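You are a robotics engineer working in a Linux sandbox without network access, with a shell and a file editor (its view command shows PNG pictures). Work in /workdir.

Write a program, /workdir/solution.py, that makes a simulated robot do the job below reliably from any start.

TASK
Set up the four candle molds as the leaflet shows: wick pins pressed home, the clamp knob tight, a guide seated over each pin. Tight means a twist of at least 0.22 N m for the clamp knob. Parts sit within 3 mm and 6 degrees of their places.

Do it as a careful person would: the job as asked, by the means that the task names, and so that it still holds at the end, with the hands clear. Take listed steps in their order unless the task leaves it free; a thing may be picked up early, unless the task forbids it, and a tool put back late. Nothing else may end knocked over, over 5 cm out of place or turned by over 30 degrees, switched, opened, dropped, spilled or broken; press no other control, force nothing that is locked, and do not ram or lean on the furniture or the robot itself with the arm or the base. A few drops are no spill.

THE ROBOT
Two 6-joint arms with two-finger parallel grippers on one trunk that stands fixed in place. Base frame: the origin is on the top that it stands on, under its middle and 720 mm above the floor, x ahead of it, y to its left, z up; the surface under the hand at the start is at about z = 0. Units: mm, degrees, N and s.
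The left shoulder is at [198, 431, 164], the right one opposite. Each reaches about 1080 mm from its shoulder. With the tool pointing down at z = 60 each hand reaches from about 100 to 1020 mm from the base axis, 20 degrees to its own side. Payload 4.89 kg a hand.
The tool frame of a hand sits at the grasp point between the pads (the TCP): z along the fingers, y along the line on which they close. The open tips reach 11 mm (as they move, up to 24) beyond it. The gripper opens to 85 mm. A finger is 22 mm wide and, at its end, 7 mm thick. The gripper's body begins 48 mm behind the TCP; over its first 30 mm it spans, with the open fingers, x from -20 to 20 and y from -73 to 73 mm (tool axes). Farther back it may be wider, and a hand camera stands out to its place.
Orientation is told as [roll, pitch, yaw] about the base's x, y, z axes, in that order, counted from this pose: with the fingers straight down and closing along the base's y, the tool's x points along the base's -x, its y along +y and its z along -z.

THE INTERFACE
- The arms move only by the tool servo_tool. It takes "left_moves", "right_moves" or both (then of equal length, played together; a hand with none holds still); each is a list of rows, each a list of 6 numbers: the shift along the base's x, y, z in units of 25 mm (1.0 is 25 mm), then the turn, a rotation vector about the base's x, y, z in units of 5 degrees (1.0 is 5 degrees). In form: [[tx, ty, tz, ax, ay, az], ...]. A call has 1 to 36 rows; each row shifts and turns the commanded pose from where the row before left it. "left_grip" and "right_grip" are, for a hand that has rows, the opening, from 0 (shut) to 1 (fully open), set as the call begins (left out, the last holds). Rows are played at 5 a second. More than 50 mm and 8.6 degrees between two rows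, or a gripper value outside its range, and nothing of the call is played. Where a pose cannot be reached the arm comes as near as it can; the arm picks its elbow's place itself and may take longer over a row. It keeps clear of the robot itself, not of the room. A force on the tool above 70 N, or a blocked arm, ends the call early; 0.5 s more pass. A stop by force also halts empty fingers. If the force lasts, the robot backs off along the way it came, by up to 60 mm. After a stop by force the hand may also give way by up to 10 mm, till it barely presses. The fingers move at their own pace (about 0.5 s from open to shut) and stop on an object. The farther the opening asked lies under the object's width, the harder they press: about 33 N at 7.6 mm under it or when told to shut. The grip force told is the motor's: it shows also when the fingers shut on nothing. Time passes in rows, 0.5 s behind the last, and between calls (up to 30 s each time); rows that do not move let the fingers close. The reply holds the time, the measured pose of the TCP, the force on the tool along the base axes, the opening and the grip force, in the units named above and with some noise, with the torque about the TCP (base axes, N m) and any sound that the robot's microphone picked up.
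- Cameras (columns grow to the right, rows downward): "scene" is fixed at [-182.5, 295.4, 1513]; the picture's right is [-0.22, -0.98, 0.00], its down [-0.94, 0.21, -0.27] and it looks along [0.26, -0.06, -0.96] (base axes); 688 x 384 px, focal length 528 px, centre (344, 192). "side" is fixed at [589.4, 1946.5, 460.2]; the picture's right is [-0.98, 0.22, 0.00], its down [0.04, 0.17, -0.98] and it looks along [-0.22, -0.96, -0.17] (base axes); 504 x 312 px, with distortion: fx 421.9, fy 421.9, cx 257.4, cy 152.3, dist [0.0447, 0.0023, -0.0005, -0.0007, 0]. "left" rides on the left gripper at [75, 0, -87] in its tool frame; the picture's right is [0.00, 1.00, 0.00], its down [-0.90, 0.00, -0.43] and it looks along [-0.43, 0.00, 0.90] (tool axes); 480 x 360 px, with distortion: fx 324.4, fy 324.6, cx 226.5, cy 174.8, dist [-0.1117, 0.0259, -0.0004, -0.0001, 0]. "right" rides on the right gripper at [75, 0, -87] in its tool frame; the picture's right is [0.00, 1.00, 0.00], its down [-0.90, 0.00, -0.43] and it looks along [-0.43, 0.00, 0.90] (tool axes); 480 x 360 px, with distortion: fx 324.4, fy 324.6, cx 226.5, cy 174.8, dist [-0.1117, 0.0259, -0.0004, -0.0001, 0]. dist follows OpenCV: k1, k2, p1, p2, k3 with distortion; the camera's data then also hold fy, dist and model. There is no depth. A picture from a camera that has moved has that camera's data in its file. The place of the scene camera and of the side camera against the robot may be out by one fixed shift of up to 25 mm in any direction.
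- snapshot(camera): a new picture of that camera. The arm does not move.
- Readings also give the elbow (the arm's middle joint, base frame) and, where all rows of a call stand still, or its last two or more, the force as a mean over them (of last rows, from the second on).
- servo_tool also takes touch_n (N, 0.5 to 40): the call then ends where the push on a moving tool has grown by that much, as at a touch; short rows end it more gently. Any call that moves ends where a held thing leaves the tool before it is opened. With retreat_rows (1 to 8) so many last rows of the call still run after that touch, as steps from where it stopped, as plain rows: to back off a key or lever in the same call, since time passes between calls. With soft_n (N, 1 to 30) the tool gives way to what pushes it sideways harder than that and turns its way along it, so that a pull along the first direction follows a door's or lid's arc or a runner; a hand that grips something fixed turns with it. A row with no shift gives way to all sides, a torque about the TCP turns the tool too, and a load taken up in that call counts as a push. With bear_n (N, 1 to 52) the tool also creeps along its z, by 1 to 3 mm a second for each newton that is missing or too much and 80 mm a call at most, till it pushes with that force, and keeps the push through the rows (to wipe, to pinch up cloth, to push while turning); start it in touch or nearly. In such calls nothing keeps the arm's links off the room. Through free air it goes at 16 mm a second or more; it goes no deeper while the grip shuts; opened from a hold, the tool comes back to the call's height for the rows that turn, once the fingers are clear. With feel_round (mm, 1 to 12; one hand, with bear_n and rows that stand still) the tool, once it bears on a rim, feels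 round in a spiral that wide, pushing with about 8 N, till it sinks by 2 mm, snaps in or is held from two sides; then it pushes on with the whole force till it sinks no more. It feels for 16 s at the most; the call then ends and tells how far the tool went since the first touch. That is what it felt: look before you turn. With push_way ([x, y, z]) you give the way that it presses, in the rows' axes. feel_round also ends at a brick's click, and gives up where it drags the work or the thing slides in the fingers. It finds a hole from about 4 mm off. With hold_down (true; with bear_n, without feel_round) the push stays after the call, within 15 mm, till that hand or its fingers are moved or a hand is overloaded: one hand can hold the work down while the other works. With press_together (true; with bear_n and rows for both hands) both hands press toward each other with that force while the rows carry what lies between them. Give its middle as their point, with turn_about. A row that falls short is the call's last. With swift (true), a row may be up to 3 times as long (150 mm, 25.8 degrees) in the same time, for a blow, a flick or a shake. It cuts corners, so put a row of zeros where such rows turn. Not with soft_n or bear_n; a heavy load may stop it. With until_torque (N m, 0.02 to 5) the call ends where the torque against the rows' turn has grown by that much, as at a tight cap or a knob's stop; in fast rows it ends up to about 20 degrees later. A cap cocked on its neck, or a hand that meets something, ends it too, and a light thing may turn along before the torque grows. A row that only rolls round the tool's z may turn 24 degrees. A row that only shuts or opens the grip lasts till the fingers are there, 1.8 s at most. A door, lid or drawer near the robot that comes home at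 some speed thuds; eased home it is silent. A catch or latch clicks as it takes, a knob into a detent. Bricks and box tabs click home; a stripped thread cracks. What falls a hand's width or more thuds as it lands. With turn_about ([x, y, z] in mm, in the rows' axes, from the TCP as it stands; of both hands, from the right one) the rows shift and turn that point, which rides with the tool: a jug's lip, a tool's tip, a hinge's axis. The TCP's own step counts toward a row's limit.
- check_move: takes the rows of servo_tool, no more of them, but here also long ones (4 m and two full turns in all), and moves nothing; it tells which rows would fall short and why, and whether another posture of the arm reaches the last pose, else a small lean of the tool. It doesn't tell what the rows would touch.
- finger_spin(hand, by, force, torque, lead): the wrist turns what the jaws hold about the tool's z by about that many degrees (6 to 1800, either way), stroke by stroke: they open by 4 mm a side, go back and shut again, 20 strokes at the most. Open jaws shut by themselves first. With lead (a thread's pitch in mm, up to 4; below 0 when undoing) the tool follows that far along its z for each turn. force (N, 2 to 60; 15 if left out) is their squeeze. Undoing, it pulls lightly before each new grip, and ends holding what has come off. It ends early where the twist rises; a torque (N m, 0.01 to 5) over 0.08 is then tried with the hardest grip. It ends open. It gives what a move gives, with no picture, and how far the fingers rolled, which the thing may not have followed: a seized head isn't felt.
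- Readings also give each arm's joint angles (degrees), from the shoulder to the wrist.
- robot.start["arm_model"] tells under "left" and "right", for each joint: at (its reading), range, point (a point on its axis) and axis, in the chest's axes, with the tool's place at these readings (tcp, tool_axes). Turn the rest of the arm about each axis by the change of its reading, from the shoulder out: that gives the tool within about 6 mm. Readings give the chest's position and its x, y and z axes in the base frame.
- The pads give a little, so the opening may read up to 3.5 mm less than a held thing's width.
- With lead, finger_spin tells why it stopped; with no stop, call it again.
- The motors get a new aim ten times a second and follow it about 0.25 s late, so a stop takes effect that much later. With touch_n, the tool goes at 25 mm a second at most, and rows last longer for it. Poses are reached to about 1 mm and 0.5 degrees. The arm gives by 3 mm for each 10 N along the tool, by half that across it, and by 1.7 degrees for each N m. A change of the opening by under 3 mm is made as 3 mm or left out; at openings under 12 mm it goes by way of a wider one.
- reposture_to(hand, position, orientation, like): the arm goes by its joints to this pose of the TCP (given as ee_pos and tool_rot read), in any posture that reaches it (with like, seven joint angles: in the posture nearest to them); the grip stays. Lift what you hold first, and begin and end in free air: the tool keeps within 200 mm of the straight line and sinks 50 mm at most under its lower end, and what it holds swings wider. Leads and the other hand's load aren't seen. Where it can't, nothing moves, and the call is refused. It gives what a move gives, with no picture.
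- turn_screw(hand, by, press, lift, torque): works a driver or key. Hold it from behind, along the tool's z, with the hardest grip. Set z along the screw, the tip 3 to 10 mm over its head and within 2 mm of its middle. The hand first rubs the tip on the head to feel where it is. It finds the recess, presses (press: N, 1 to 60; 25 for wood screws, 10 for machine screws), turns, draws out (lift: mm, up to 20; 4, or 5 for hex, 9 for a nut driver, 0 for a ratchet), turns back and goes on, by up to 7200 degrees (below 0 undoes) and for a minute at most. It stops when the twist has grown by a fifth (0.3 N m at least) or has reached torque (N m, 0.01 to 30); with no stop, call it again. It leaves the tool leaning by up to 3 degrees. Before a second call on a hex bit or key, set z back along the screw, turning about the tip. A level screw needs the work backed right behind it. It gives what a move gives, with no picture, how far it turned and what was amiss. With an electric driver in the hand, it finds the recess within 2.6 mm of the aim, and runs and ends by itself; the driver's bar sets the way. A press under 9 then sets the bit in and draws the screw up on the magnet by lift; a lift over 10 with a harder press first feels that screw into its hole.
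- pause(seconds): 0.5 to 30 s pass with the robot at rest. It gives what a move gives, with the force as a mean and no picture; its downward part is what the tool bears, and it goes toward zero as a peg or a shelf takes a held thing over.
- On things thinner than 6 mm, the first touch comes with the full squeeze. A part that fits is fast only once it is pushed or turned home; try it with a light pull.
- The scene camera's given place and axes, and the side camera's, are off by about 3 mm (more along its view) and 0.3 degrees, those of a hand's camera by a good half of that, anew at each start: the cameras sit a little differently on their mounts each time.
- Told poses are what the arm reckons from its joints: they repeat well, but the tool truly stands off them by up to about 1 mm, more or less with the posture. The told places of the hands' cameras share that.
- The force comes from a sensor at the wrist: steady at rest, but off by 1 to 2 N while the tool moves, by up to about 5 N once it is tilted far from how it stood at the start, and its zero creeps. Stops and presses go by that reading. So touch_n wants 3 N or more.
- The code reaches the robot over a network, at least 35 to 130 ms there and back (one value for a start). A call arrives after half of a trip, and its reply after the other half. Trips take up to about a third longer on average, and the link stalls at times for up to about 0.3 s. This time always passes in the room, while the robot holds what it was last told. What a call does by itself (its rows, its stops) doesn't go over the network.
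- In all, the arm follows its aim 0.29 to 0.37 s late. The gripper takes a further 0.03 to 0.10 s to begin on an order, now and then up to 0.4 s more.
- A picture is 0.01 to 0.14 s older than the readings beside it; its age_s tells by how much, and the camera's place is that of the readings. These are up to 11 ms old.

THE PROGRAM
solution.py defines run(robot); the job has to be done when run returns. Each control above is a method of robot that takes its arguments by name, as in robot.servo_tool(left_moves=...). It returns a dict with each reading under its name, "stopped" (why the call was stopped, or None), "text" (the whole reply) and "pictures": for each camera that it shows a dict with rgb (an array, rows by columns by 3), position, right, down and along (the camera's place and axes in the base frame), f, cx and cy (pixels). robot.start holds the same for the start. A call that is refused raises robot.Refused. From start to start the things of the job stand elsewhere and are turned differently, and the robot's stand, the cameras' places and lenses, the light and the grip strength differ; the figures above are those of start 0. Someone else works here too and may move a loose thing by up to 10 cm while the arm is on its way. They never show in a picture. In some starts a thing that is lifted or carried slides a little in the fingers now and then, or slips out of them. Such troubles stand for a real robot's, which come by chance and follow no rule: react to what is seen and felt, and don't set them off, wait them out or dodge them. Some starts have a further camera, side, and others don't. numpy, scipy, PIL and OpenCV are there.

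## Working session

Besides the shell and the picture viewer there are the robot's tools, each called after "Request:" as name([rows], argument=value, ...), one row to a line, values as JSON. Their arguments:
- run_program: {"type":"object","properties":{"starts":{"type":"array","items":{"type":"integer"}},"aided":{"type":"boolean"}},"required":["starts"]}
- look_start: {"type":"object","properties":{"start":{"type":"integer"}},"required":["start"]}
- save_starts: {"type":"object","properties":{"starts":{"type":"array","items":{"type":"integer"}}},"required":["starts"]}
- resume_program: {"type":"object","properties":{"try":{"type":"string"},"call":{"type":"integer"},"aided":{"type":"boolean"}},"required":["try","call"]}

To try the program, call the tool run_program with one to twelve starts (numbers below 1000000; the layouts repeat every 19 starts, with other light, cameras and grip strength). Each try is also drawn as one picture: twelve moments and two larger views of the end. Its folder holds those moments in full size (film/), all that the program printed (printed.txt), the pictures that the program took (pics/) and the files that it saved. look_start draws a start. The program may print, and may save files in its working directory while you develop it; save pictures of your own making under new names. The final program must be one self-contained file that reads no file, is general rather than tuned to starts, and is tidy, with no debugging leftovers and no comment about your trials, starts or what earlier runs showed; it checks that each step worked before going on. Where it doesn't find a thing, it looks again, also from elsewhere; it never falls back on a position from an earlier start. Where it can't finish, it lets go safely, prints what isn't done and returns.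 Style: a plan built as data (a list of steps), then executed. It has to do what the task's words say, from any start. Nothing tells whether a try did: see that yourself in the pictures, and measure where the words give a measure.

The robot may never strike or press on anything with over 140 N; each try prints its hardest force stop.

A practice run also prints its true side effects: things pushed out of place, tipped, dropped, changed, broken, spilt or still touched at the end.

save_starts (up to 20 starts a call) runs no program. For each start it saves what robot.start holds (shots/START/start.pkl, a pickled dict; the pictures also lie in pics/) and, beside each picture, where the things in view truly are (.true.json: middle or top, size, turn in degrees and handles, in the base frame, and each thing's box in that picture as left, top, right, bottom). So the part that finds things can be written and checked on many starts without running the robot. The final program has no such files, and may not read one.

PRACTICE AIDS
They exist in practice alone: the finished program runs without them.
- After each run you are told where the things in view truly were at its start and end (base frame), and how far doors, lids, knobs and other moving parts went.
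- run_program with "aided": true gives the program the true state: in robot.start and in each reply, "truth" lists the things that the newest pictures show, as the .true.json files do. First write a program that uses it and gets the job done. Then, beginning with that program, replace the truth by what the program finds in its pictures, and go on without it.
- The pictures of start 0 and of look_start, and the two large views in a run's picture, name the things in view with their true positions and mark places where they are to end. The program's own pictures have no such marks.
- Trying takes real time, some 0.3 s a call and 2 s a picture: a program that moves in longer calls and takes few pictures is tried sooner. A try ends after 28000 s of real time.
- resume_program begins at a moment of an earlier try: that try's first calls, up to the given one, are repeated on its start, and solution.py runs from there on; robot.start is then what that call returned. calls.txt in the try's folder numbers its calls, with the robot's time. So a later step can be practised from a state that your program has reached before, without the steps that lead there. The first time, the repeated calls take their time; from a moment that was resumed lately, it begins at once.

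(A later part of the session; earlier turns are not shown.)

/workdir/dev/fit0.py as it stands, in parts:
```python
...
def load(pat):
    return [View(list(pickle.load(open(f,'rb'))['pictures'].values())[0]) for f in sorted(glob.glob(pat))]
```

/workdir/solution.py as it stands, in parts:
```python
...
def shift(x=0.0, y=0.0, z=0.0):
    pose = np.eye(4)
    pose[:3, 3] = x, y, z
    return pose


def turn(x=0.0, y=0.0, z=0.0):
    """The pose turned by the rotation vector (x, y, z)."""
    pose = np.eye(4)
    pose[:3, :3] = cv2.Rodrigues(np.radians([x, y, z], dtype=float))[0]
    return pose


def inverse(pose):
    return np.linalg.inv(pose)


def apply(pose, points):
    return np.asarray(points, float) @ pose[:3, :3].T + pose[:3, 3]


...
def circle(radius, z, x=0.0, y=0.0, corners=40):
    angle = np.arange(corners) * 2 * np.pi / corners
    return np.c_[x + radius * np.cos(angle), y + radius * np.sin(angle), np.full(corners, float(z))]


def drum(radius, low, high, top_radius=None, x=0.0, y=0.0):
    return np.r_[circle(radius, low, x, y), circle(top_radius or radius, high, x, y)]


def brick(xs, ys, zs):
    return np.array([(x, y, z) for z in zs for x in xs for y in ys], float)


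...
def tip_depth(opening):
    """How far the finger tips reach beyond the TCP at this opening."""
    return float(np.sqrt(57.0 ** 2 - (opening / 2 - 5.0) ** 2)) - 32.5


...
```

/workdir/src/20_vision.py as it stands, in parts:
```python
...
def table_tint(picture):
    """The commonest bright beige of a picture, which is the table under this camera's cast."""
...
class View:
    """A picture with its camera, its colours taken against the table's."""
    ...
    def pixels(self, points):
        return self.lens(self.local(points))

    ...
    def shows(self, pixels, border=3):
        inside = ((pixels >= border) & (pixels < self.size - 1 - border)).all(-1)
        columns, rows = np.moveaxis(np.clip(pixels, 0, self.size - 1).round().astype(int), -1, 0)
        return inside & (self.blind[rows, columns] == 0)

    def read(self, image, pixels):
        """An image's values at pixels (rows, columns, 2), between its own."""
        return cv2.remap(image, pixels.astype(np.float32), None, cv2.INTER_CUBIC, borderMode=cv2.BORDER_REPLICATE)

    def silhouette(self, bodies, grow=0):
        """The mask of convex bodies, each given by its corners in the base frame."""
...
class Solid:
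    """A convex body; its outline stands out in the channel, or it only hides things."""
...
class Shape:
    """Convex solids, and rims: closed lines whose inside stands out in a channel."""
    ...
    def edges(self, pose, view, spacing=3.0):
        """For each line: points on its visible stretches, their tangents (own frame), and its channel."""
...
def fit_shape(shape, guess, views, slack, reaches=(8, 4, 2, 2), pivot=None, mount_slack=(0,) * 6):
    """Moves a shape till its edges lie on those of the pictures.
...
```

```bash
cd /workdir; cat dev/hdr.py dev/lib0.py dev/mont.py dev/things.py; python3 dev/things.py | head -120
```

```text
import copy
import itertools
from dataclasses import dataclass, field

import cv2
import numpy as np
from scipy.spatial import ConvexHull
from scipy.spatial.transform import Rotation

import numpy as np, cv2, json, pickle, time
from scipy.spatial.transform import Rotation as Rot
R0=np.diag([-1.0,1.0,-1.0])
def rpy(r,p,y): return Rot.from_euler('xyz',[r,p,y],degrees=True).as_matrix()@R0
class B:
    def __init__(s,robot):
        s.r=robot; s.last=robot.start; s.n=0
    def pos(s,h): return np.array(s.last[h+'_ee_pos'],float)
    def rot(s,h): return rpy(*s.last[h+'_tool_rot'])
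    def rows(s,p0,r0,p1,r1,step=40,ang=8):
        rv=Rot.from_matrix(r1@r0.T).as_rotvec(degrees=True); d=np.array(p1)-p0
        n=max(1,int(np.ceil(max(np.linalg.norm(d)/step,np.linalg.norm(rv)/ang))))
        return [list(map(float,np.r_[d/n/25,rv/n/5]))]*n
    def go(s,h,p,r=None,step=40,ang=8,grip=None,**kw):
        if r is None: r=s.rot(h)
        rows=s.rows(s.pos(h),s.rot(h),p,r,step,ang)
        for i in range(0,len(rows),36):
            a={h+'_moves':rows[i:i+36]}
            if grip is not None: a[h+'_grip']=grip
            s.last=s.r.servo_tool(**a,**kw)
            if s.last['stopped']: break
        print('go',h,np.round(p,1),'->',s.last[h+'_ee_pos'],s.last[h+'_tool_rot'],'F',s.last[h+'_ft_force'],'w',s.last[h+'_grip_width'],s.last['stopped'],list(s.last.get('pictures',{}).keys()),s.last['clock'])
        return s.last
    def snap(s,c,name):
        o=s.r.snapshot(camera=c)
        p=o['pictures'][c]
        cv2.imwrite(name+'.png',p['rgb'][:,:,::-1])
        pickle.dump(o,open(name+'.pkl','wb'))
        return o
    def lookat(s,h,target,dist,r):
        ax=r@np.array([-0.43,0,0.903]); cam=np.array(target)-ax*dist
        return s.go(h,cam-r@np.array([75,0,-87.]),r)
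import sys,cv2,numpy as np
# usage: mont.py out cols scale flip files...
out,cols,sc,flip=sys.argv[1],int(sys.argv[2]),float(sys.argv[3]),int(sys.argv[4])
ims=[]
for f in sys.argv[5:]:
    im=cv2.imread(f)
    if im is None: continue
    if flip: im=im[::-1,::-1]
    im=cv2.resize(im,None,fx=sc,fy=sc,interpolation=cv2.INTER_CUBIC if sc>1 else cv2.INTER_AREA)
    if ims and im.shape!=ims[0].shape: im=cv2.resize(im,ims[0].shape[1::-1])
    cv2.putText(im,f.split('/')[-1][:-4],(4,14),0,0.5,(255,0,255),1)
    ims.append(im)
while len(ims)%cols: ims.append(ims[0]*0)
cv2.imwrite(out,np.vstack([np.hstack(ims[i:i+cols]) for i in range(0,len(ims),cols)]))
import json,glob
for s in range(19):
    seen={}
    for f in glob.glob(f'shots/{s}/pics/*.true.json'):
        for t in json.load(open(f))['things']:
            seen[(t['name'],tuple(t['centre']))]=t
    print('---',s)
    names=sorted(set(k[0] for k in seen))
    for n in names:
        ts=[t for k,t in seen.items() if k[0]==n]
        print('  ',n,ts[0]['size'],[(int(t['centre'][0]),int(t['centre'][1]),int(t['centre'][2]),int(t['yaw'])) for t in ts],{k:v for k,v in ts[0].items() if k not in('name','centre','size','yaw','box','foot_top_z')} if s<2 else '')
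--- 0
   clamp plate [150.0, 150.0, 23.0] [(101, -197, 12, 9)] {'tilt': 0}
   mold base [170.0, 170.0, 124.0] [(285, 202, 62, -94)] {'tilt': 0}
   mold tube [54.0, 54.0, 75.0] [(414, 521, 38, -76), (445, 294, 38, 20), (319, 424, 38, 88), (164, 510, 38, 118)] {'tilt': 0}
   pin guide [56.0, 16.0, 19.0] [(131, -51, 10, -67), (121, 187, 10, 112), (477, -160, 10, 85), (455, 146, 10, 56)] {'tilt': 0}
   rubber seal [54.0, 54.0, 23.0] [(171, 609, 12, 1), (89, 270, 12, -82), (198, 406, 12, -24), (306, 672, 12, -4)] {'tilt': 0}
   wick pin [4.0, 4.0, 115.0] [(285, 8, 63, -90), (285, -32, 63, -90)] {'tilt': 1}
--- 1
   clamp knob [38.0, 34.0, 26.0] [(186, -38, 13, 124)] {'tilt': 0}
   clamp plate [150.0, 150.0, 23.0] [(263, -395, 12, -65)] {'tilt': 0}
   leaflet [420.0, 193.0, 265.0] [(654, -2, 133, -90)] {'tilt': 0}
   mold base [170.0, 170.0, 124.0] [(393, -41, 62, -71)] {'tilt': 0}
   mold tube [54.0, 54.0, 75.0] [(178, 41, 38, 72), (72, 133, 38, -57), (296, 251, 38, 123), (273, 505, 38, -100)] {'tilt': 0}
   pin guide [56.0, 16.0, 19.0] [(474, -252, 10, 150), (495, -320, 10, 84), (350, -225, 10, 28), (90, -100, 10, 38)] {'tilt': 0}
   rubber seal [54.0, 54.0, 23.0] [(497, 318, 12, -162), (316, 163, 12, -102), (217, 348, 12, 15)] {'tilt': 0}
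--- 2
   clamp plate [150.0, 150.0, 23.0] [(417, -336, 12, -174)] 
   mold base [170.0, 170.0, 124.0] [(309, 125, 62, 90)] 
   mold tube [54.0, 54.0, 75.0] [(196, 316, 38, -34), (231, 451, 38, 82), (326, 526, 38, 175), (291, 258, 38, -87)] 
   pin guide [56.0, 16.0, 19.0] [(143, -32, 10, 156), (427, -178, 10, 10), (179, 135, 10, -65), (182, -193, 10, -143)] 
   rubber seal [54.0, 54.0, 23.0] [(435, 478, 12, 169), (391, 294, 12, -28), (80, 184, 12, -12), (198, 542, 12, 149)] 
   wick pin [4.0, 4.0, 115.0] [(261, -63, 63, -69), (275, -100, 63, -69)] 
--- 3
   clamp plate [150.0, 150.0, 23.0] [(254, -344, 12, 1)] 
   mold base [170.0, 170.0, 124.0] [(275, 107, 62, -87)] 
   mold tube [54.0, 54.0, 75.0] [(416, 261, 38, -87), (316, 485, 38, -101), (262, 377, 38, 17), (256, 260, 38, 2)] 
   pin guide [56.0, 16.0, 19.0] [(147, -36, 10, -120), (526, -287, 10, 5), (405, -41, 10, -157), (426, 153, 10, -142)] 
   rubber seal [54.0, 54.0, 23.0] [(451, 367, 12, 92), (62, 192, 12, 93), (5, 290, 12, 124), (530, 429, 12, -67)] 
   wick pin [4.0, 4.0, 115.0] [(308, -72, 63, -99), (301, -111, 63, -99)] 
--- 4
   clamp plate [150.0, 150.0, 23.0] [(216, -254, 12, -85)] 
   mold base [170.0, 170.0, 124.0] [(275, 200, 62, -90)] 
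   mold tube [54.0, 54.0, 75.0] [(132, 228, 38, -64), (314, 371, 38, 85), (412, 279, 38, -68), (411, 384, 38, -153)] 
   pin guide [56.0, 16.0, 19.0] [(328, 3, 10, -164), (80, 135, 10, 79), (328, -98, 10, -27), (536, -25, 10, 127)] 
   rubber seal [54.0, 54.0, 23.0] [(180, 477, 12, 155), (207, 370, 12, 58), (387, 650, 12, -150), (307, 520, 12, -159)] 
   wick pin [4.0, 4.0, 115.0] [(228, 64, 63, -100), (222, 24, 63, -100)] 
--- 5
   clamp plate [150.0, 150.0, 23.0] [(98, -216, 12, -178)] 
   mold base [170.0, 170.0, 124.0] [(275, 200, 62, -90)] 
   mold tube [54.0, 54.0, 75.0] [(121, 306, 38, -112), (445, 486, 38, -28), (410, 638, 38, 16), (303, 438, 38, -121)] 
   pin guide [56.0, 16.0, 19.0] [(29, 90, 10, -131), (426, 187, 10, 35), (201, 348, 10, -22), (471, -113, 10, -76)] 
   rubber seal [54.0, 54.0, 23.0] [(402, 52, 12, -120), (182, 427, 12, 16), (272, 578, 12, 46), (143, 513, 12, -16)] 
   wick pin [4.0, 4.0, 115.0] [(257, 57, 63, -67), (272, 20, 63, -67)] 
--- 6
   clamp knob [38.0, 34.0, 26.0] [(436, 63, 13, -58)] 
   clamp plate [150.0, 150.0, 23.0] [(403, -256, 12, -17)] 
   mold base [170.0, 170.0, 124.0] [(270, 192, 62, -83)] 
   mold tube [54.0, 54.0, 75.0] [(320, 455, 38, 9), (446, 195, 38, -117), (430, 524, 38, 150), (83, 550, 38, -42)] 
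   pillar candle [68.0, 68.0, 119.0] [(690, -300, 60, -90)] 
   pin guide [56.0, 16.0, 19.0] [(70, 92, 10, 116), (382, 23, 10, 100), (213, 362, 10, -48), (436, -10, 10, 53)] 
   rubber seal [54.0, 54.0, 23.0] [(90, 233, 12, 50), (340, 612, 12, -115), (296, 365, 12, 86), (233, 518, 12, -70)] 
--- 7
   clamp knob [38.0, 34.0, 26.0] [(30, 115, 13, 158)] 
   clamp plate [150.0, 150.0, 23.0] [(98, -207, 12, -18)] 
   mold base [170.0, 170.0, 124.0] [(217, 222, 62, 6)] 
   mold tube [54.0, 54.0, 75.0] [(424, 313, 38, -179), (212, 484, 38, 134), (179, 681, 38, -170), (400, 574, 38, -123)] 
   pin guide [56.0, 16.0, 19.0] [(103, 38, 10, 15), (426, 63, 10, 167), (310, 72, 10, -68), (367, -182, 10, -112)] 
   rubber seal [54.0, 54.0, 23.0] [(386, 134, 12, 132), (202, 389, 12, -106), (451, 433, 12, 17), (334, 406, 12, 70)] 
   wick pin [4.0, 4.0, 115.0] [(211, -64, 63, -90)] 
--- 8
   clamp plate [150.0, 150.0, 23.0] [(265, -448, 12, 23)] 
   mold base [170.0, 170.0, 124.0] [(362, 0, 62, 179)] 
   mold tube [54.0, 54.0, 75.0] [(274, 140, 38, -97), (398, 179, 38, -91), (314, 273, 38, 155), (362, 442, 38, 97)] 
   pin guide [56.0, 16.0, 19.0] [(330, -295, 10, 137), (312, -167, 10, -117), (201, -46, 10, 168), (381, -214, 10, 142)] 
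   rubber seal [54.0, 54.0, 23.0] [(106, 160, 12, 137), (180, 41, 12, 116), (179, 282, 12, -110), (201, 435, 12, -98)] 
   wick pin [4.0, 4.0, 115.0] [(142, -126, 63, -73), (154, -164, 63, -73)] 
--- 9
   clamp plate [150.0, 150.0, 23.0] [(203, -273, 12, 167)] 
   mold base [170.0, 170.0, 124.0] [(275, 200, 62, -90)] 
   mold tube [54.0, 54.0, 75.0] [(116, 600, 38, -79), (134, 255, 38, -95), (301, 447, 38, -152), (415, 362, 38, 103)] 
   pin guide [56.0, 16.0, 19.0] [(141, -115, 10, -62), (72, 155, 10, -165), (439, 285, 10, 174), (587, -41, 10, -75)] 
   rubber seal [54.0, 54.0, 23.0] [(464, 94, 12, 83), (214, 443, 12, -8), (342, 533, 12, 97), (317, 684, 12, -116)] 
   wick pin [4.0, 4.0, 115.0] [(256, 55, 63, -79), (263, 16, 63, -79)] 
--- 10
   clamp knob [38.0, 34.0, 26.0] [(490, -329, 13, -26)] 
   clamp plate [150.0, 150.0, 23.0] [(219, -594, 12, -108)] 
   mold base [170.0, 170.0, 124.0] [(276, -112, 62, -90)] 
   mold tube [54.0, 54.0, 75.0] [(414, 261, 38, 154), (415, -185, 38, 93), (459, 169, 38, 79), (279, 377, 38, 23)] 
   pin guide [56.0, 16.0, 19.0] [(202, -270, 10, 109), (-7, -280, 10, -142), (361, -284, 10, 88), (12, -198, 10, 64)] 
   rubber seal [54.0, 54.0, 23.0] [(89, -100, 12, -80), (67, 292, 12, 153), (299, 83, 12, -14), (244, 223, 12, -177)] 
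   wick pin [4.0, 4.0, 115.0] [(280, -259, 63, -79)] 
--- 11
   clamp plate [150.0, 150.0, 23.0] [(191, -681, 12, -96)] 
   mold base [170.0, 170.0, 124.0] [(289, -183, 62, -95)] 
   mold tube [54.0, 54.0, 75.0] [(166, 87, 38, -67), (98, -124, 38, 73), (22, 124, 38, 178), (317, 305, 38, -177)] 
   pin guide [56.0, 16.0, 19.0] [(426, -319, 10, 137), (518, -542, 10, -20), (369, -424, 10, -155), (466, -447, 10, 137)] 
   rubber seal [54.0, 54.0, 23.0] [(200, -18, 12, -114), (311, 121, 12, -33), (228, 301, 12, 152), (439, 221, 12, 65)] 
   wick pin [4.0, 4.0, 115.0] [(291, -397, 63, -95), (288, -437, 63, -95)] 
--- 12
   clamp knob [38.0, 34.0, 26.0] [(401, 34, 13, 99)] 
   clamp plate [150.0, 150.0, 23.0] [(203, -248, 12, -168)] 
   mold base [170.0, 170.0, 124.0] [(265, 235, 62, -86)] 
   mold tube [54.0, 54.0, 75.0] [(513, 557, 38, -20), (204, 483, 38, -112), (436, 395, 38, -54), (304, 520, 38, 39)] 
   pin guide [56.0, 16.0, 19.0] [(369, -155, 10, -99), (397, 185, 10, 66), (495, -152, 10, 139), (130, -16, 10, -58)] 
   rubber seal [54.0, 54.0, 23.0] [(327, 86, 12, 140), (407, 308, 12, 7), (141, 637, 12, 94), (325, 712, 12, -24)] 
   wick pin [4.0, 4.0, 115.0] [(198, -1, 63, -90)] 
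--- 13
   clamp plate [150.0, 150.0, 23.0] [(204, -287, 12, 160)] 
   mold base [170.0, 170.0, 124.0] [(196, 124, 62, 178)] 
   mold tube [54.0, 54.0, 75.0] [(459, 336, 38, -76), (357, 7, 38, -89), (360, 345, 38, -88), (295, 430, 38, -87)] 
   pin guide [56.0, 16.0, 19.0] [(415, -298, 10, 93), (330, 180, 10, 51), (332, 249, 10, 45), (470, 180, 10, -39)] 
   rubber seal [54.0, 54.0, 23.0] [(199, 411, 12, 10), (92, 271, 12, -93), (205, 319, 12, -124), (274, 614, 12, 13)] 
   wick pin [4.0, 4.0, 115.0] [(218, -8, 63, -74), (229, -46, 63, -74)] 
--- 14
   clamp plate [150.0, 150.0, 23.0] [(276, -484, 12, 48)] 
   mold base [170.0, 170.0, 124.0] [(275, 0, 62, -90)] 
   mold tube [54.0, 54.0, 75.0] [(365, -231, 38, -96), (299, 341, 26, -104), (395, 207, 38, 95), (291, 392, 38, 152)] 
   pin guide [56.0, 16.0, 19.0] [(582, -341, 10, -151), (437, -334, 10, -41), (132, -141, 10, -107), (472, -79, 10, -134)] 
   rubber seal [54.0, 54.0, 23.0] [(445, 99, 12, 20), (127, -6, 12, 112), (243, 196, 12, 100), (429, 468, 12, -53)] 
   wick pin [4.0, 4.0, 115.0] [(229, -145, 63, -93), (225, -225, 63, -93)] 
--- 15
   clamp plate [150.0, 150.0, 23.0] [(289, -372, 12, 31)] 
   mold base [170.0, 170.0, 124.0] [(271, -11, 62, -87)] 
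   mold tube [54.0, 54.0, 75.0] [(362, 318, 38, -103), (363, 228, 38, -116), (450, 103, 38, -175), (449, 348, 38, 47)] 
   pin guide [56.0, 16.0, 19.0] [(372, 145, 10, -13), (404, -159, 10, -30), (210, -147, 10, 27), (451, -63, 10, 159)] 
   rubber seal [54.0, 54.0, 23.0] [(254, 149, 12, -21), (93, 221, 12, -166), (188, 310, 12, 16), (279, 458, 12, 157)] 
   wick pin [4.0, 4.0, 115.0] [(131, -82, 63, -88), (132, -122, 63, -88)] 
--- 16
   clamp plate [150.0, 150.0, 23.0] [(480, -469, 12, -126)] 
   mold base [170.0, 170.0, 124.0] [(218, -88, 62, -91)] 
```

View /workdir/start0/pics/000_scene.png

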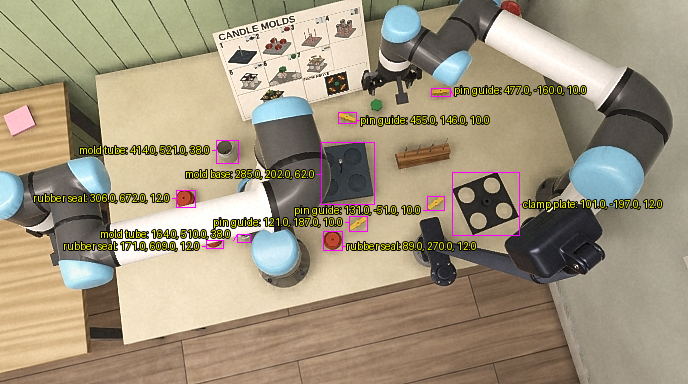

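```bash
cd /workdir; ls runs/007_start8 runs/004_start1 runs/005_start8 | head -150; python3 -c "
import pickle
s=pickle.load(open('shots/8/start.pkl','rb'))
print(s.keys()); print(s['arm_model']['left']); print(s['text'][:1500])
"
```

```text
runs/004_start1:
base0.pkl
base0.png
base1.pkl
base1.png
base2.pkl
base2.png
calls.txt
film
film.png
guide0.pkl
guide0.png
guide1.pkl
guide1.png
guide2.pkl
guide2.png
guide3.pkl
guide3.png
knob0.pkl
knob0.png
knob1.pkl
knob1.png
knob2.pkl
knob2.png
leaf0.pkl
leaf0.png
leaf1.pkl
leaf1.png
leaf2.pkl
leaf2.png
leaf3.pkl
leaf3.png
leaf4.pkl
leaf4.png
leaf5.pkl
leaf5.png
leaf6.pkl
leaf6.png
leaf7.pkl
leaf7.png
pics
plate0.pkl
plate0.png
plate1.pkl
plate1.png
printed.txt
rack0.pkl
rack0.png
rack1.pkl
rack1.png
seal0.pkl
seal0.png
seal1.pkl
seal1.png
seal2.pkl
seal2.png
solution.py
tube0.pkl
tube0.png
tube1.pkl
tube1.png
tube2.pkl
tube2.png

runs/005_start8:
calls.txt
film
film.png
grip0.pkl
grip0.png
grip10.pkl
grip10.png
grip100.pkl
grip100.png
grip20.pkl
grip20.png
grip40.pkl
grip40.png
grip60.pkl
grip60.png
grip80.pkl
grip80.png
pics
printed.txt
solution.py

runs/007_start8:
base_left_170_-170.pkl
base_left_170_-170.png
base_left_170_-90.pkl
base_left_170_-90.png
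base_left_170_0.pkl
base_left_170_0.png
base_left_170_90.pkl
base_left_170_90.png
base_left_320_-170.pkl
base_left_320_-170.png
base_left_320_-90.pkl
base_left_320_-90.png
base_left_320_0.pkl
base_left_320_0.png
base_left_320_90.pkl
base_left_320_90.png
base_right_170_-90.pkl
base_right_170_-90.png
base_right_170_0.pkl
base_right_170_0.png
base_right_170_170.pkl
base_right_170_170.png
base_right_170_90.pkl
base_right_170_90.png
base_right_320_-90.pkl
base_right_320_-90.png
base_right_320_0.pkl
base_right_320_0.png
base_right_320_170.pkl
base_right_320_170.png
base_right_320_90.pkl
base_right_320_90.png
calls.txt
film
film.png
guide_right_60_-38.pkl
guide_right_60_-38.png
guide_right_60_142.pkl
guide_right_60_142.png
guide_right_60_52.pkl
guide_right_60_52.png
knob_right_70_-90.pkl
knob_right_70_-90.png
knob_right_70_0.pkl
knob_right_70_0.png
knob_right_70_90.pkl
knob_right_70_90.png
pics
plate_right_130_170.pkl
plate_right_130_170.png
plate_right_130_90.pkl
plate_right_130_90.png
printed.txt
rack_right_170_107.pkl
rack_right_170_107.png
rack_right_170_170.pkl
rack_right_170_170.png
seal_left_70_-170.pkl
seal_left_70_-170.png
seal_left_70_-90.pkl
seal_left_70_-90.png
solution.py
tube_left_120_-90.pkl
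dict_keys(['stopped', 'text', 'clock', 'left_ee_pos', 'left_tool_rot', 'left_ft_force', 'left_moment', 'left_grip_width', 'left_finger_force', 'left_joint angles', 'left_elbow', 'right_ee_pos', 'right_tool_rot', 'right_ft_force', 'right_moment', 'right_grip_width', 'right_finger_force', 'right_joint angles', 'right_elbow', 'chest position', 'chest axes', 'pictures', 'arm_model'])
{'at': [11.06, 1.72, 0.0, 81.66, 83.37, 90.0, 11.01], 'range': [[-170.0, 170.0], [-95.0, 112.0], [0.0, 0.0], [2.0, 164.0], [-66.0, 273.0], [-170.0, 170.0], [-175.0, 175.0]], 'point': [[60.0, 420.0, 0.0], [33.5, 284.6, 0.0], [33.5, 284.6, 0.0], [71.2, 410.7, 424.8], [453.3, 336.0, 470.0], [429.0, 211.4, 470.0], [527.1, 192.2, 370.0]], 'axis': [[0.0, 0.0, -1.0], [0.1918, 0.9814, 0.0], [0.0, 0.0, 0.0], [0.1918, 0.9814, 0.0], [-0.1918, -0.9814, 0.0], [0.9814, -0.1918, -0.0001], [0.0001, 0.0, 1.0]], 'slides': [False, False, False, False, False, False, False], 'tcp': [527.1, 192.2, 228.0], 'tool_axes': [[-1.0, 0.0008, 0.0001], [0.0008, 1.0, 0.0], [-0.0001, 0.0, -1.0]]}
clock: 0.0
left_ee_pos: [527.0, 191.8, 391.9]
left_tool_rot: [0.0, 0.0, -0.1]
left_ft_force: [0.0, 0.0, 0.0]
left_moment: [0.0, 0.0, 0.0]
left_grip_width: 85.3
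left_finger_force: 0.2
left_joint angles: [11.1, 1.7, 0.0, 81.7, 83.4, 90.0, 11.0]
left_elbow: [71.1, 411.0, 588.8]
right_ee_pos: [540.8, -282.4, 336.5]
right_tool_rot: [0.0, 0.0, -0.1]
right_ft_force: [0.0, 0.0, 0.0]
right_moment: [0.0, 0.0, 0.0]
right_grip_width: 85.3
right_finger_force: 0.1
right_joint angles: [0.4, -1.3, 0.0, 92.8, 91.5, 90.0, 0.5]
right_elbow: [50.0, -412.8, 589.0]
chest position: [-0.0, -0.0, 163.9]
chest axes: [[1.0, -0.0002, 0.0], [0.0002, 1.0, 0.0], [0.0, 0.0, 1.0]]
```

```bash
cd /workdir; d=runs/007_start8; python3 dev/mont.py dev/a.png 3 1 0 $d/base_left_170_0.png $d/guide_right_60_52.png $d/knob_right_70_0.png $d/plate_right_130_90.png $d/rack_right_170_107.png $d/rack_right_170_170.png $d/seal_left_70_-90.png $d/tube_left_120_-90.png runs/005_start8/grip40.png; ls $d | tail -5
```

```text
tube_left_120_-90.png
tube_left_120_0.pkl
tube_left_120_0.png
tube_left_120_90.pkl
tube_left_120_90.png
```

View /workdir/dev/a.png

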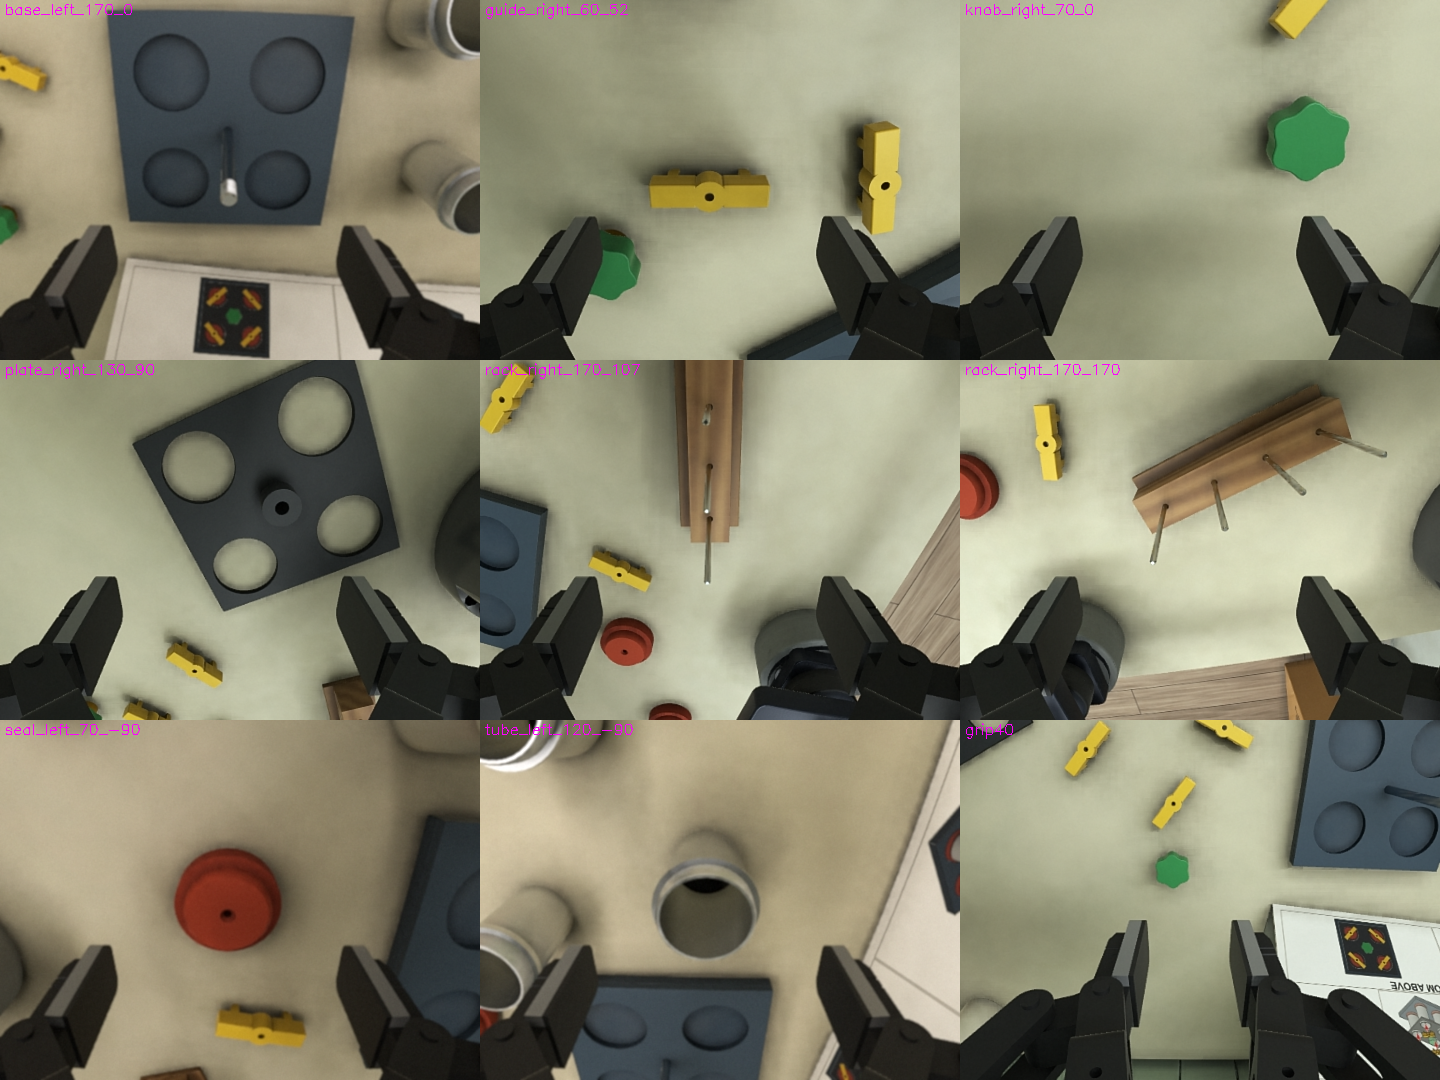

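```bash
cd /workdir; cat > src/30_parts.py <<'EOF'
# ---------------------------------------------------------------------------
# The parts. Each one's frame lies in the middle of its underside.
# ---------------------------------------------------------------------------

POCKETS = [(42.0, 42.0), (-42.0, 42.0), (-42.0, -42.0), (42.0, -42.0)]
RACK_SLOTS = (-60.0, -20.0, 20.0, 60.0)
PIN_LENGTH, STUD_TOP = 115.0, 124.0


def lobe(index):
    angle = np.radians(np.linspace(-14, 14, 7))
    radius = 17.15 + 1.45 * np.cos(6 * angle)
    line = np.r_[np.c_[radius * np.cos(angle), radius * np.sin(angle)], [(0.0, 0.0)]]
    return apply(turn(z=60 * index), np.r_[np.c_[line, np.full(8, 13.0)], np.c_[line, np.full(8, 26.0)]])


BASE = Shape([Solid(brick((-85, 85), (-85, 85), (0, 18)), "dark"), Solid(drum(4.5, 18, STUD_TOP))])
OPEN_POCKETS = [Shape([], [(circle(27.6, 18, x, y), "dark")]) for x, y in POCKETS]
SEAL = Shape([Solid(drum(27, 0, 14), "red"), Solid(drum(21.3, 14, 23, 19.8), "red")])
TUBE = Shape([Solid(drum(24, 0, 74.9)), Solid(drum(27, 60, 65), "either")], [(circle(21.8, 75), "dark")])
PLATE = Shape([Solid(brick((-75, 75), (-75, 75), (0, 4.5)), "dark"), Solid(drum(13, 4.5, 23))])
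PLATE_HOLES = Shape([], [(circle(24.5, 4.6, x, y), "light") for x, y in POCKETS])
KNOB = Shape([Solid(lobe(index), "green") for index in range(6)] + [Solid(drum(15.9, 13, 26), "green")])
GUIDE = Shape([Solid(brick((-28, 28), (-6, 6), (7.5, 19)), "yellow"), Solid(drum(8, 7.5, 19), "yellow")],
              [(circle(2.3, 19.1), "dark")])
RACK = Shape([Solid(brick((-80, 80), (-25, 25), (0, 5)), "wood"), Solid(brick((-80, 80), (-15, 15), (5, 35)), "wood")])
PIN = Shape([Solid(drum(2, 0, PIN_LENGTH), "either")])


def finger_bodies(opening):
    """Convex bodies in the tool frame that cover the fingers as the hand's camera sees them."""
    tip, inner, knuckle = tip_depth(opening), opening / 2, 44 + 0.18 * opening
    pad = brick((-11, 11.5), (inner, inner + 8), (tip - 38, tip))
    heel = np.r_[brick((-11, 12), (inner + 4, inner + 10), (tip - 14,)),
                 brick((-14, 14.5), (inner, inner + 15), (tip - 38,))]
    links = np.r_[brick((-18, 19), (inner - 1, inner + 20), (tip - 38,)),
                  brick((-18, 19), (min(inner, 12) - 1, knuckle + 14), (-75,))]
    return [body * (1, side, 1) for body in (pad, heel, links) for side in (-1, 1)]
EOF
cat > dev/build.sh <<'EOF'
#!/bin/bash
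# usage: build.sh [extra files...]   (library into dev/lib.py, program into solution.py)
cd /workdir
python3 - "$@" <<'PY'
import sys,glob
parts=[open(f).read().strip('\n') for f in sorted(glob.glob('src/*.py'))]
head=open('dev/hdr.py').read().strip('\n')
lib=head+'\n\n\n'+'\n\n\n'.join(parts)+'\n'
open('dev/lib.py','w').write(lib)
open('solution.py','w').write(lib+''.join('\n\n'+open(f).read() for f in sys.argv[1:]))
PY
EOF
chmod +x dev/build.sh; dev/build.sh
cat > dev/util.py <<'EOF'
import sys; sys.path.insert(0,'/workdir/dev')
from lib import *
import pickle,glob,json,time
def load(f,mount=np.eye(4),tint=None):
    o=pickle.load(open(f,'rb'))
    p=list(o['pictures'].values())[0] if 'pictures' in o else o
    v=View(p,table_tint(p) if tint is None else tint,mount); v.rgb=p['rgb']; return v
def overlay(v,items,sc=2,crop=None,gain=1.0):
    im=cv2.resize(np.clip(v.rgb[:,:,::-1]*gain,0,255).astype(np.uint8),None,fx=sc,fy=sc,interpolation=cv2.INTER_CUBIC)
    for shape,pose,col in items:
        for pts,_,ch in shape.edges(pose,v):
            px=v.pixels(apply(pose,pts))
            for p in px[v.shows(px)]:
                cv2.circle(im,tuple(np.round(((p+0.5)*sc-0.5)*8).astype(int)),6,col,-1,cv2.LINE_AA,3)
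    if crop is not None:
        c=(v.pixels(np.array(crop[0],float))*sc).astype(int); h=crop[1]*sc
        pad=cv2.copyMakeBorder(im,2000,2000,2000,2000,cv2.BORDER_CONSTANT)
        im=pad[2000+c[1]-h:2000+c[1]+h,2000+c[0]-h:2000+c[0]+h].copy()
    return im
def grid(ims,cols,out):
    ims=[cv2.resize(i,ims[0].shape[1::-1]) if i.shape!=ims[0].shape else i for i in ims]
    while len(ims)%cols: ims.append(ims[0]*0)
    cv2.imwrite(out,np.vstack([np.hstack(ims[i:i+cols]) for i in range(0,len(ims),cols)]))
def desc(p):
    r=Rotation.from_matrix(p[:3,:3]).as_euler('xyz',degrees=True)
    return '(%.2f %.2f %.2f | %.2f %.2f %.2f)'%(*p[:3,3],*r)
EOF
cat > dev/t1.py <<'EOF'
from util import *
NOM=np.eye(4); NOM[:3,:3]=np.array([[0,1,0],[-0.903,0,-0.429],[-0.429,0,0.903]]).T; NOM[:3,3]=75.4,0,-87.5
ims=[]
for g in (0,20,40,60,80,100):
    v=load(f'runs/005_start8/grip{g}.pkl')
    tool=v.pose@inverse(NOM)
    m=v.silhouette([apply(tool,b) for b in finger_bodies(g*0.85)],0)
    im=np.clip(v.rgb[:,:,::-1]*1.8,0,255).astype(np.uint8).copy()
    cs,_=cv2.findContours(m,cv2.RETR_LIST,cv2.CHAIN_APPROX_NONE); cv2.drawContours(im,cs,-1,(255,0,255),1)
    ims.append(im[160:])
grid(ims,3,'dev/a.png')
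print(np.load('dev/m8_left.npy'),np.load('dev/m8_right.npy'))
EOF
python3 dev/t1.py; grep -n "truly\|mold base\|pin guide\|knob" runs/007_start8/printed.txt | head
```

```text
[-0.38337888 -2.0217376   2.42430588 -0.02469351  0.04075539 -0.08021352] [-1.23012298  1.1367946   0.21350349  0.08265859  0.0179232   0.06688014]
```

View /workdir/dev/a.png

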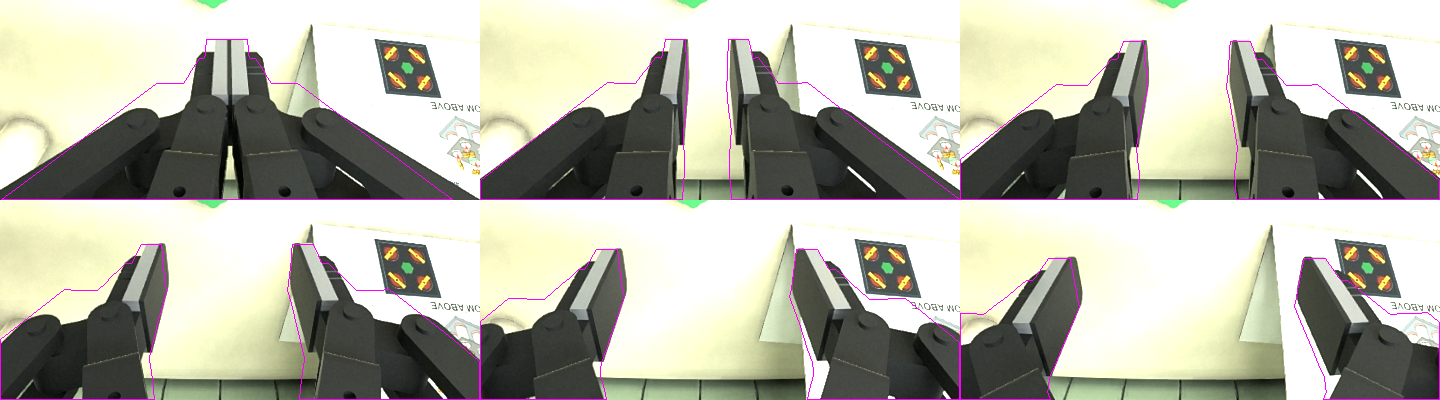

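```bash
cd /workdir; sed -i 's/brick((-11, 12), (inner + 4, inner + 10), (tip - 14,))/brick((-11, 12), (inner + 4, inner + 11), (tip - 9,))/' src/30_parts.py; dev/build.sh; python3 dev/things.py | sed -n '/--- 8/,/--- 9/p' ; cat runs/007_start8/solution.py | tail -32; cat > dev/t2.py <<'EOF'
from util import *
NOM=np.eye(4); NOM[:3,:3]=np.array([[0,1,0],[-0.903,0,-0.429],[-0.429,0,0.903]]).T; NOM[:3,3]=75.4,0,-87.5
def ld(f,mount=np.eye(4)):
    v=load(f); tool=v.pose@inverse(NOM); v.pose=v.pose@mount
    v.blind=v.silhouette([apply(tool,b) for b in finger_bodies(85)],5); return v
d='runs/007_start8/'
M={}
FULL=BASE+OPEN_POCKETS[0]+OPEN_POCKETS[1]+OPEN_POCKETS[2]+OPEN_POCKETS[3]
for h in('left','right'):
    vs=[ld(f) for f in sorted(glob.glob(d+f'base_{h}*.pkl'))]
    t=time.time()
    f=fit_shape(FULL,shift(364,2,0)@turn(z=178),vs,(10,10,0,0,0,5),reaches=(10,6,3,2,2),mount_slack=(3,3,3,.3,.3,.3))
    print(h,desc(f.pose),f.match,f.seen,desc(f.mount),time.time()-t); M[h]=f.mount
    for v in vs:
        v.pose=v.pose@f.mount
        g=fit_shape(FULL,f.pose,[v],(10,10,0,0,0,5),reaches=(3,2)); print('   ',desc(g.pose),round(g.match,2),round(g.seen,2))
pickle.dump(M,open('dev/m8.pkl','wb'))
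ims=[]
for name,shape,guess,h in (('guide',GUIDE,shift(381,-214,0)@turn(z=142),'right'),('plate',PLATE+PLATE_HOLES,shift(265,-448,0)@turn(z=23),'right'),('seal',SEAL,shift(179,282,0),'left'),('tube',TUBE,shift(398,179,0),'left'),('rack',RACK,shift(148,-145,0)@turn(z=-73),'right')):
    for fn in sorted(glob.glob(d+name+'*.pkl')):
        v=ld(fn,M[h]); t=time.time()
        f=fit_shape(shape,guess@shift(2,-2,0),[v],(10,10,0,0,0,0 if name in('seal','tube') else 8))
        print(fn[len(d):],desc(f.pose),round(f.match,2),round(f.seen,2),round(time.time()-t,2))
        ims.append(overlay(v,[(shape,f.pose,(255,0,255))],2,(f.pose[:3,3]+[0,0,30 if name=='tube' else 10],90)))
grid(ims,4,'dev/a.png')
EOF
python3 dev/t2.py
```

```text
--- 8
   clamp plate [150.0, 150.0, 23.0] [(265, -448, 12, 23)] 
   mold base [170.0, 170.0, 124.0] [(362, 0, 62, 179)] 
   mold tube [54.0, 54.0, 75.0] [(274, 140, 38, -97), (398, 179, 38, -91), (314, 273, 38, 155), (362, 442, 38, 97)] 
   pin guide [56.0, 16.0, 19.0] [(330, -295, 10, 137), (312, -167, 10, -117), (201, -46, 10, 168), (381, -214, 10, 142)] 
   rubber seal [54.0, 54.0, 23.0] [(106, 160, 12, 137), (180, 41, 12, 116), (179, 282, 12, -110), (201, 435, 12, -98)] 
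   wick pin [4.0, 4.0, 115.0] [(142, -126, 63, -73), (154, -164, 63, -73)] 
--- 9
    def snap(s,c,name):
        o=s.r.snapshot(camera=c)
        p=o['pictures'][c]
        cv2.imwrite(name+'.png',p['rgb'][:,:,::-1])
        pickle.dump(o,open(name+'.pkl','wb'))
        return o
    def lookat(s,h,target,dist,r):
        ax=r@np.array([-0.43,0,0.903]); cam=np.array(target)-ax*dist
        return s.go(h,cam-r@np.array([75,0,-87.]),r)
def run(robot):
    b=B(robot)
    def spin(h,name,c,zs,yaws):
        for z in zs:
            for y in yaws:
                if abs(y-b.last[h+'_tool_rot'][2])>100: b.go(h,b.pos(h),rpy(0,0,(y+b.last[h+'_tool_rot'][2])/2))
                b.go(h,[c[0],c[1],z],rpy(0,0,y)); b.snap(h,f'{name}_{h}_{z}_{y}')
            yaws=yaws[::-1]
    def over(h,c,z=230,y=0):
        p=b.pos(h); b.go(h,[p[0],p[1],max(z,p[2])]); b.go(h,[c[0],c[1],z],rpy(0,0,y))
    b.go('left',[450,600,400])
    over('right',[362,0],320)
    spin('right','base',[362,0],[320,170],[-90,0,90,170])
    over('right',[381,-214]); spin('right','guide',[381,-214],[60],[-38,52,142])
    over('right',[475,-270]); spin('right','knob',[475,-270],[70],[-90,0,90])
    over('right',[300,-448],y=90); spin('right','plate',[300,-448],[130],[90,170])
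    over('right',[200,-145],y=90); spin('right','rack',[148,-145],[170],[107,170])
    over('right',[450,-400],400,90); over('right',[450,-500],400,0)
    over('left',[362,0],320)
    spin('left','base',[362,0],[320,170],[90,0,-90,-170])
    over('left',[398,179]); spin('left','tube',[398,179],[120],[-90,0,90])
    over('left',[180,41],y=-90); spin('left','seal',[180,41],[70],[-90,-170])
    over('left',[300,100],y=-90)
left (362.53 -0.29 0.00 | 0.00 0.00 178.67) 0.9374361593462717 0.9903894790085989 (-0.33 -0.46 -1.00 | -0.03 0.03 -0.05) 0.17032313346862793
    (362.44 -0.21 0.00 | 0.00 0.00 178.67) 0.9 0.94
    (362.68 -0.14 0.00 | 0.00 0.00 178.66) 1.0 1.0
    (362.57 -0.41 0.00 | 0.00 0.00 178.68) 1.0 1.0
    (362.45 -0.29 0.00 | 0.00 0.00 178.68) 0.93 1.0
    (362.47 -0.28 0.00 | 0.00 0.00 178.68) 0.87 0.99
    (362.51 -0.46 0.00 | 0.00 0.00 178.70) 0.91 1.0
    (362.42 -0.46 0.00 | 0.00 0.00 178.66) 1.0 1.0
    (362.35 -0.26 0.00 | 0.00 0.00 178.68) 0.84 1.0
right (361.99 -0.23 0.00 | 0.00 0.00 178.81) 0.947652040030793 0.9916030534351145 (-1.28 2.62 -3.11 | 0.08 0.03 0.05) 0.1674964427947998
    (362.01 -0.23 0.00 | 0.00 0.00 178.80) 1.0 1.0
    (361.98 -0.22 0.00 | 0.00 0.00 178.82) 1.0 1.0
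    (362.03 -0.26 0.00 | 0.00 0.00 178.81) 0.91 0.94
    (362.02 -0.23 0.00 | 0.00 0.00 178.80) 0.94 1.0
    (361.98 -0.25 0.00 | 0.00 0.00 178.80) 0.93 1.0
    (361.78 -0.18 0.00 | 0.00 0.00 178.82) 1.0 1.0
    (361.77 -0.19 0.00 | 0.00 0.00 178.80) 0.87 1.0
    (362.12 -0.14 0.00 | 0.00 0.00 178.80) 0.89 1.0
guide_right_60_-38.pkl (381.01 -214.29 0.00 | 0.00 0.00 142.38) 1.0 1.0 0.01
guide_right_60_142.pkl (380.77 -213.41 0.00 | 0.00 0.00 142.35) 0.98 1.0 0.01
guide_right_60_52.pkl (381.15 -214.10 0.00 | 0.00 0.00 142.35) 0.96 1.0 0.01
plate_right_130_170.pkl (265.01 -448.54 0.00 | 0.00 0.00 23.44) 0.83 0.99 0.02
plate_right_130_90.pkl (264.87 -448.67 0.00 | 0.00 0.00 23.50) 0.8 0.95 0.02
seal_left_70_-170.pkl (181.00 280.00 0.00 | 0.00 0.00 0.00) 0.0 0.0 0.0
seal_left_70_-90.pkl (181.00 280.00 0.00 | 0.00 0.00 0.00) 0.0 0.0 0.0
tube_left_120_-90.pkl (398.05 177.77 0.00 | 0.00 0.00 0.00) 0.83 1.0 0.01
tube_left_120_0.pkl (398.64 177.99 0.00 | 0.00 0.00 0.00) 0.78 1.0 0.01
tube_left_120_90.pkl (398.21 178.74 0.00 | 0.00 0.00 0.00) 0.81 1.0 0.01
rack_right_170_107.pkl (148.25 -148.95 0.00 | 0.00 0.00 -72.68) 0.56 1.0 0.01
rack_right_170_170.pkl (147.94 -149.21 0.00 | 0.00 0.00 -72.68) 0.57 1.0 0.01
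```

```bash
cd /workdir; tail -42 solution.py >/dev/null; sed -n '/^def run/,$p' runs/008_start6/solution.py; tail -25 dev/chk.py; tail -12 runs/008_start6/printed.txt | cut -c1-250
```

```text
def run(robot):
    s=robot.start; rng=np.random.default_rng(1); out=[]
    for h in('left','right'):
        k=Kinematics((60,420 if h=='left' else -420,164))
        T0=tool_at(*s[h+'_ee_pos']); c0=k.postures(T0)[0]
        for n in range(90):
            head=rng.uniform(-40,0) if n<60 else 0
            if n<60:
                c1=np.array([head,480,rng.uniform(60,330),rng.choice([0,0,20,35,50,-20]),rng.choice([0,0,0,-30,30,45,-45]),rng.uniform(-165,165)])
                cs=[c1-[0,12*i,0,0,0,0] for i in range(30)]
                Ts=list(k.poses(np.linspace(c0,c1,6)[1:-1]))+list(k.poses(np.array(cs)))
            else:
                a=rng.uniform(0,100)*(1 if h=='left' else -1); z=rng.choice([25,45,90,130,200,300]); d=np.array([np.cos(np.radians(a)),np.sin(np.radians(a))])
                r0=220 if abs(a)<45 else 180
                if abs(a)>60: continue
                yaw=rng.uniform(-180,180)
                Tl=[tool_at(*(d*(260-8*i)),z,yaw) for i in range(30)]
                cs=k.postures(np.array(Tl))
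                if abs(cs[:,5]).max()>165: continue
                Ts=list(k.poses(np.linspace(c0,cs[0],6)[1:-1]))+Tl
            rows=[];p=T0
            for T in Ts: rows.append([float(v) for v in np.r_[(T[:3,3]-p[:3,3])/25,rotation_between(p,T)/5]]); p=T
            try: o=robot.check_move(**{h+'_moves':rows})
            except robot.Refused as e: print(e); continue
            out.append((h,n,np.array(Ts),o['text']))
    pickle.dump(out,open('chk.pkl','wb'))
import sys,pickle,re; sys.path.insert(0,'dev')
from k import *
np.set_printoptions(linewidth=200,suppress=True,precision=0)
I=np.eye(4)
mast=[post(I,48,0,60),block(I,(-90,65),(-25,25),(70,108)),block(shift(0,0,100)@turn(y=-15),(-18,18),(-18,18),(0,1000))]
rows=[]
for h,n,Ts,text in pickle.load(open('runs/008_start6/chk.pkl','rb')):
    k=Kinematics((60,420 if h=='left' else -420,164))
    m=re.search(r'\(row (\d+): ([^;]*); short by ([\d.]+)',text)
    if not m: print(h,n,text[:60]); continue
    i=int(m[1])-1
    if i<5: continue
    d=Ts[i-1][:3,3]-Ts[i][:3,3]; T=Ts[i].copy(); T[:3,3]+=d/length(d)*min(float(m[3]),length(d))
    c=k.postures(T); L=k.links(c)
    if L is None: rows.append((n>=60,-99,'joint '+m[2])); continue
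    H=carried(T[None],hand_spheres(85))
    g=[gap_between(H,L['column'])[0],gap_between(H,L['upper arm'])[0],gap_between(H,L['forearm'])[0],gap_between(L['wrist'],L['column'])[0],gap_between(L['wrist'],L['upper arm'])[0],gap_between(L['forearm'],L['column'])[0],gap_to_blocks(H,mast,200),gap_to_blocks(L['wrist'],mast,200)]
    rows.append((n>=60,min(g),f'{np.argmin(g)} {np.array(g)} {c[0]} {m[2][-12:]}'))
from collections import Counter
print(Counter(r[2] for r in rows if r[1]==-99))
for mastrow in(False,True):
    R=sorted([r for r in rows if r[0]==mastrow and r[1]>-99],key=lambda r:-r[1])
    print(len(R),np.percentile([r[1] for r in R],[0,10,25,50,75,90,100]))
    for r in R[:12]: print(round(r[1]),r[2])
```

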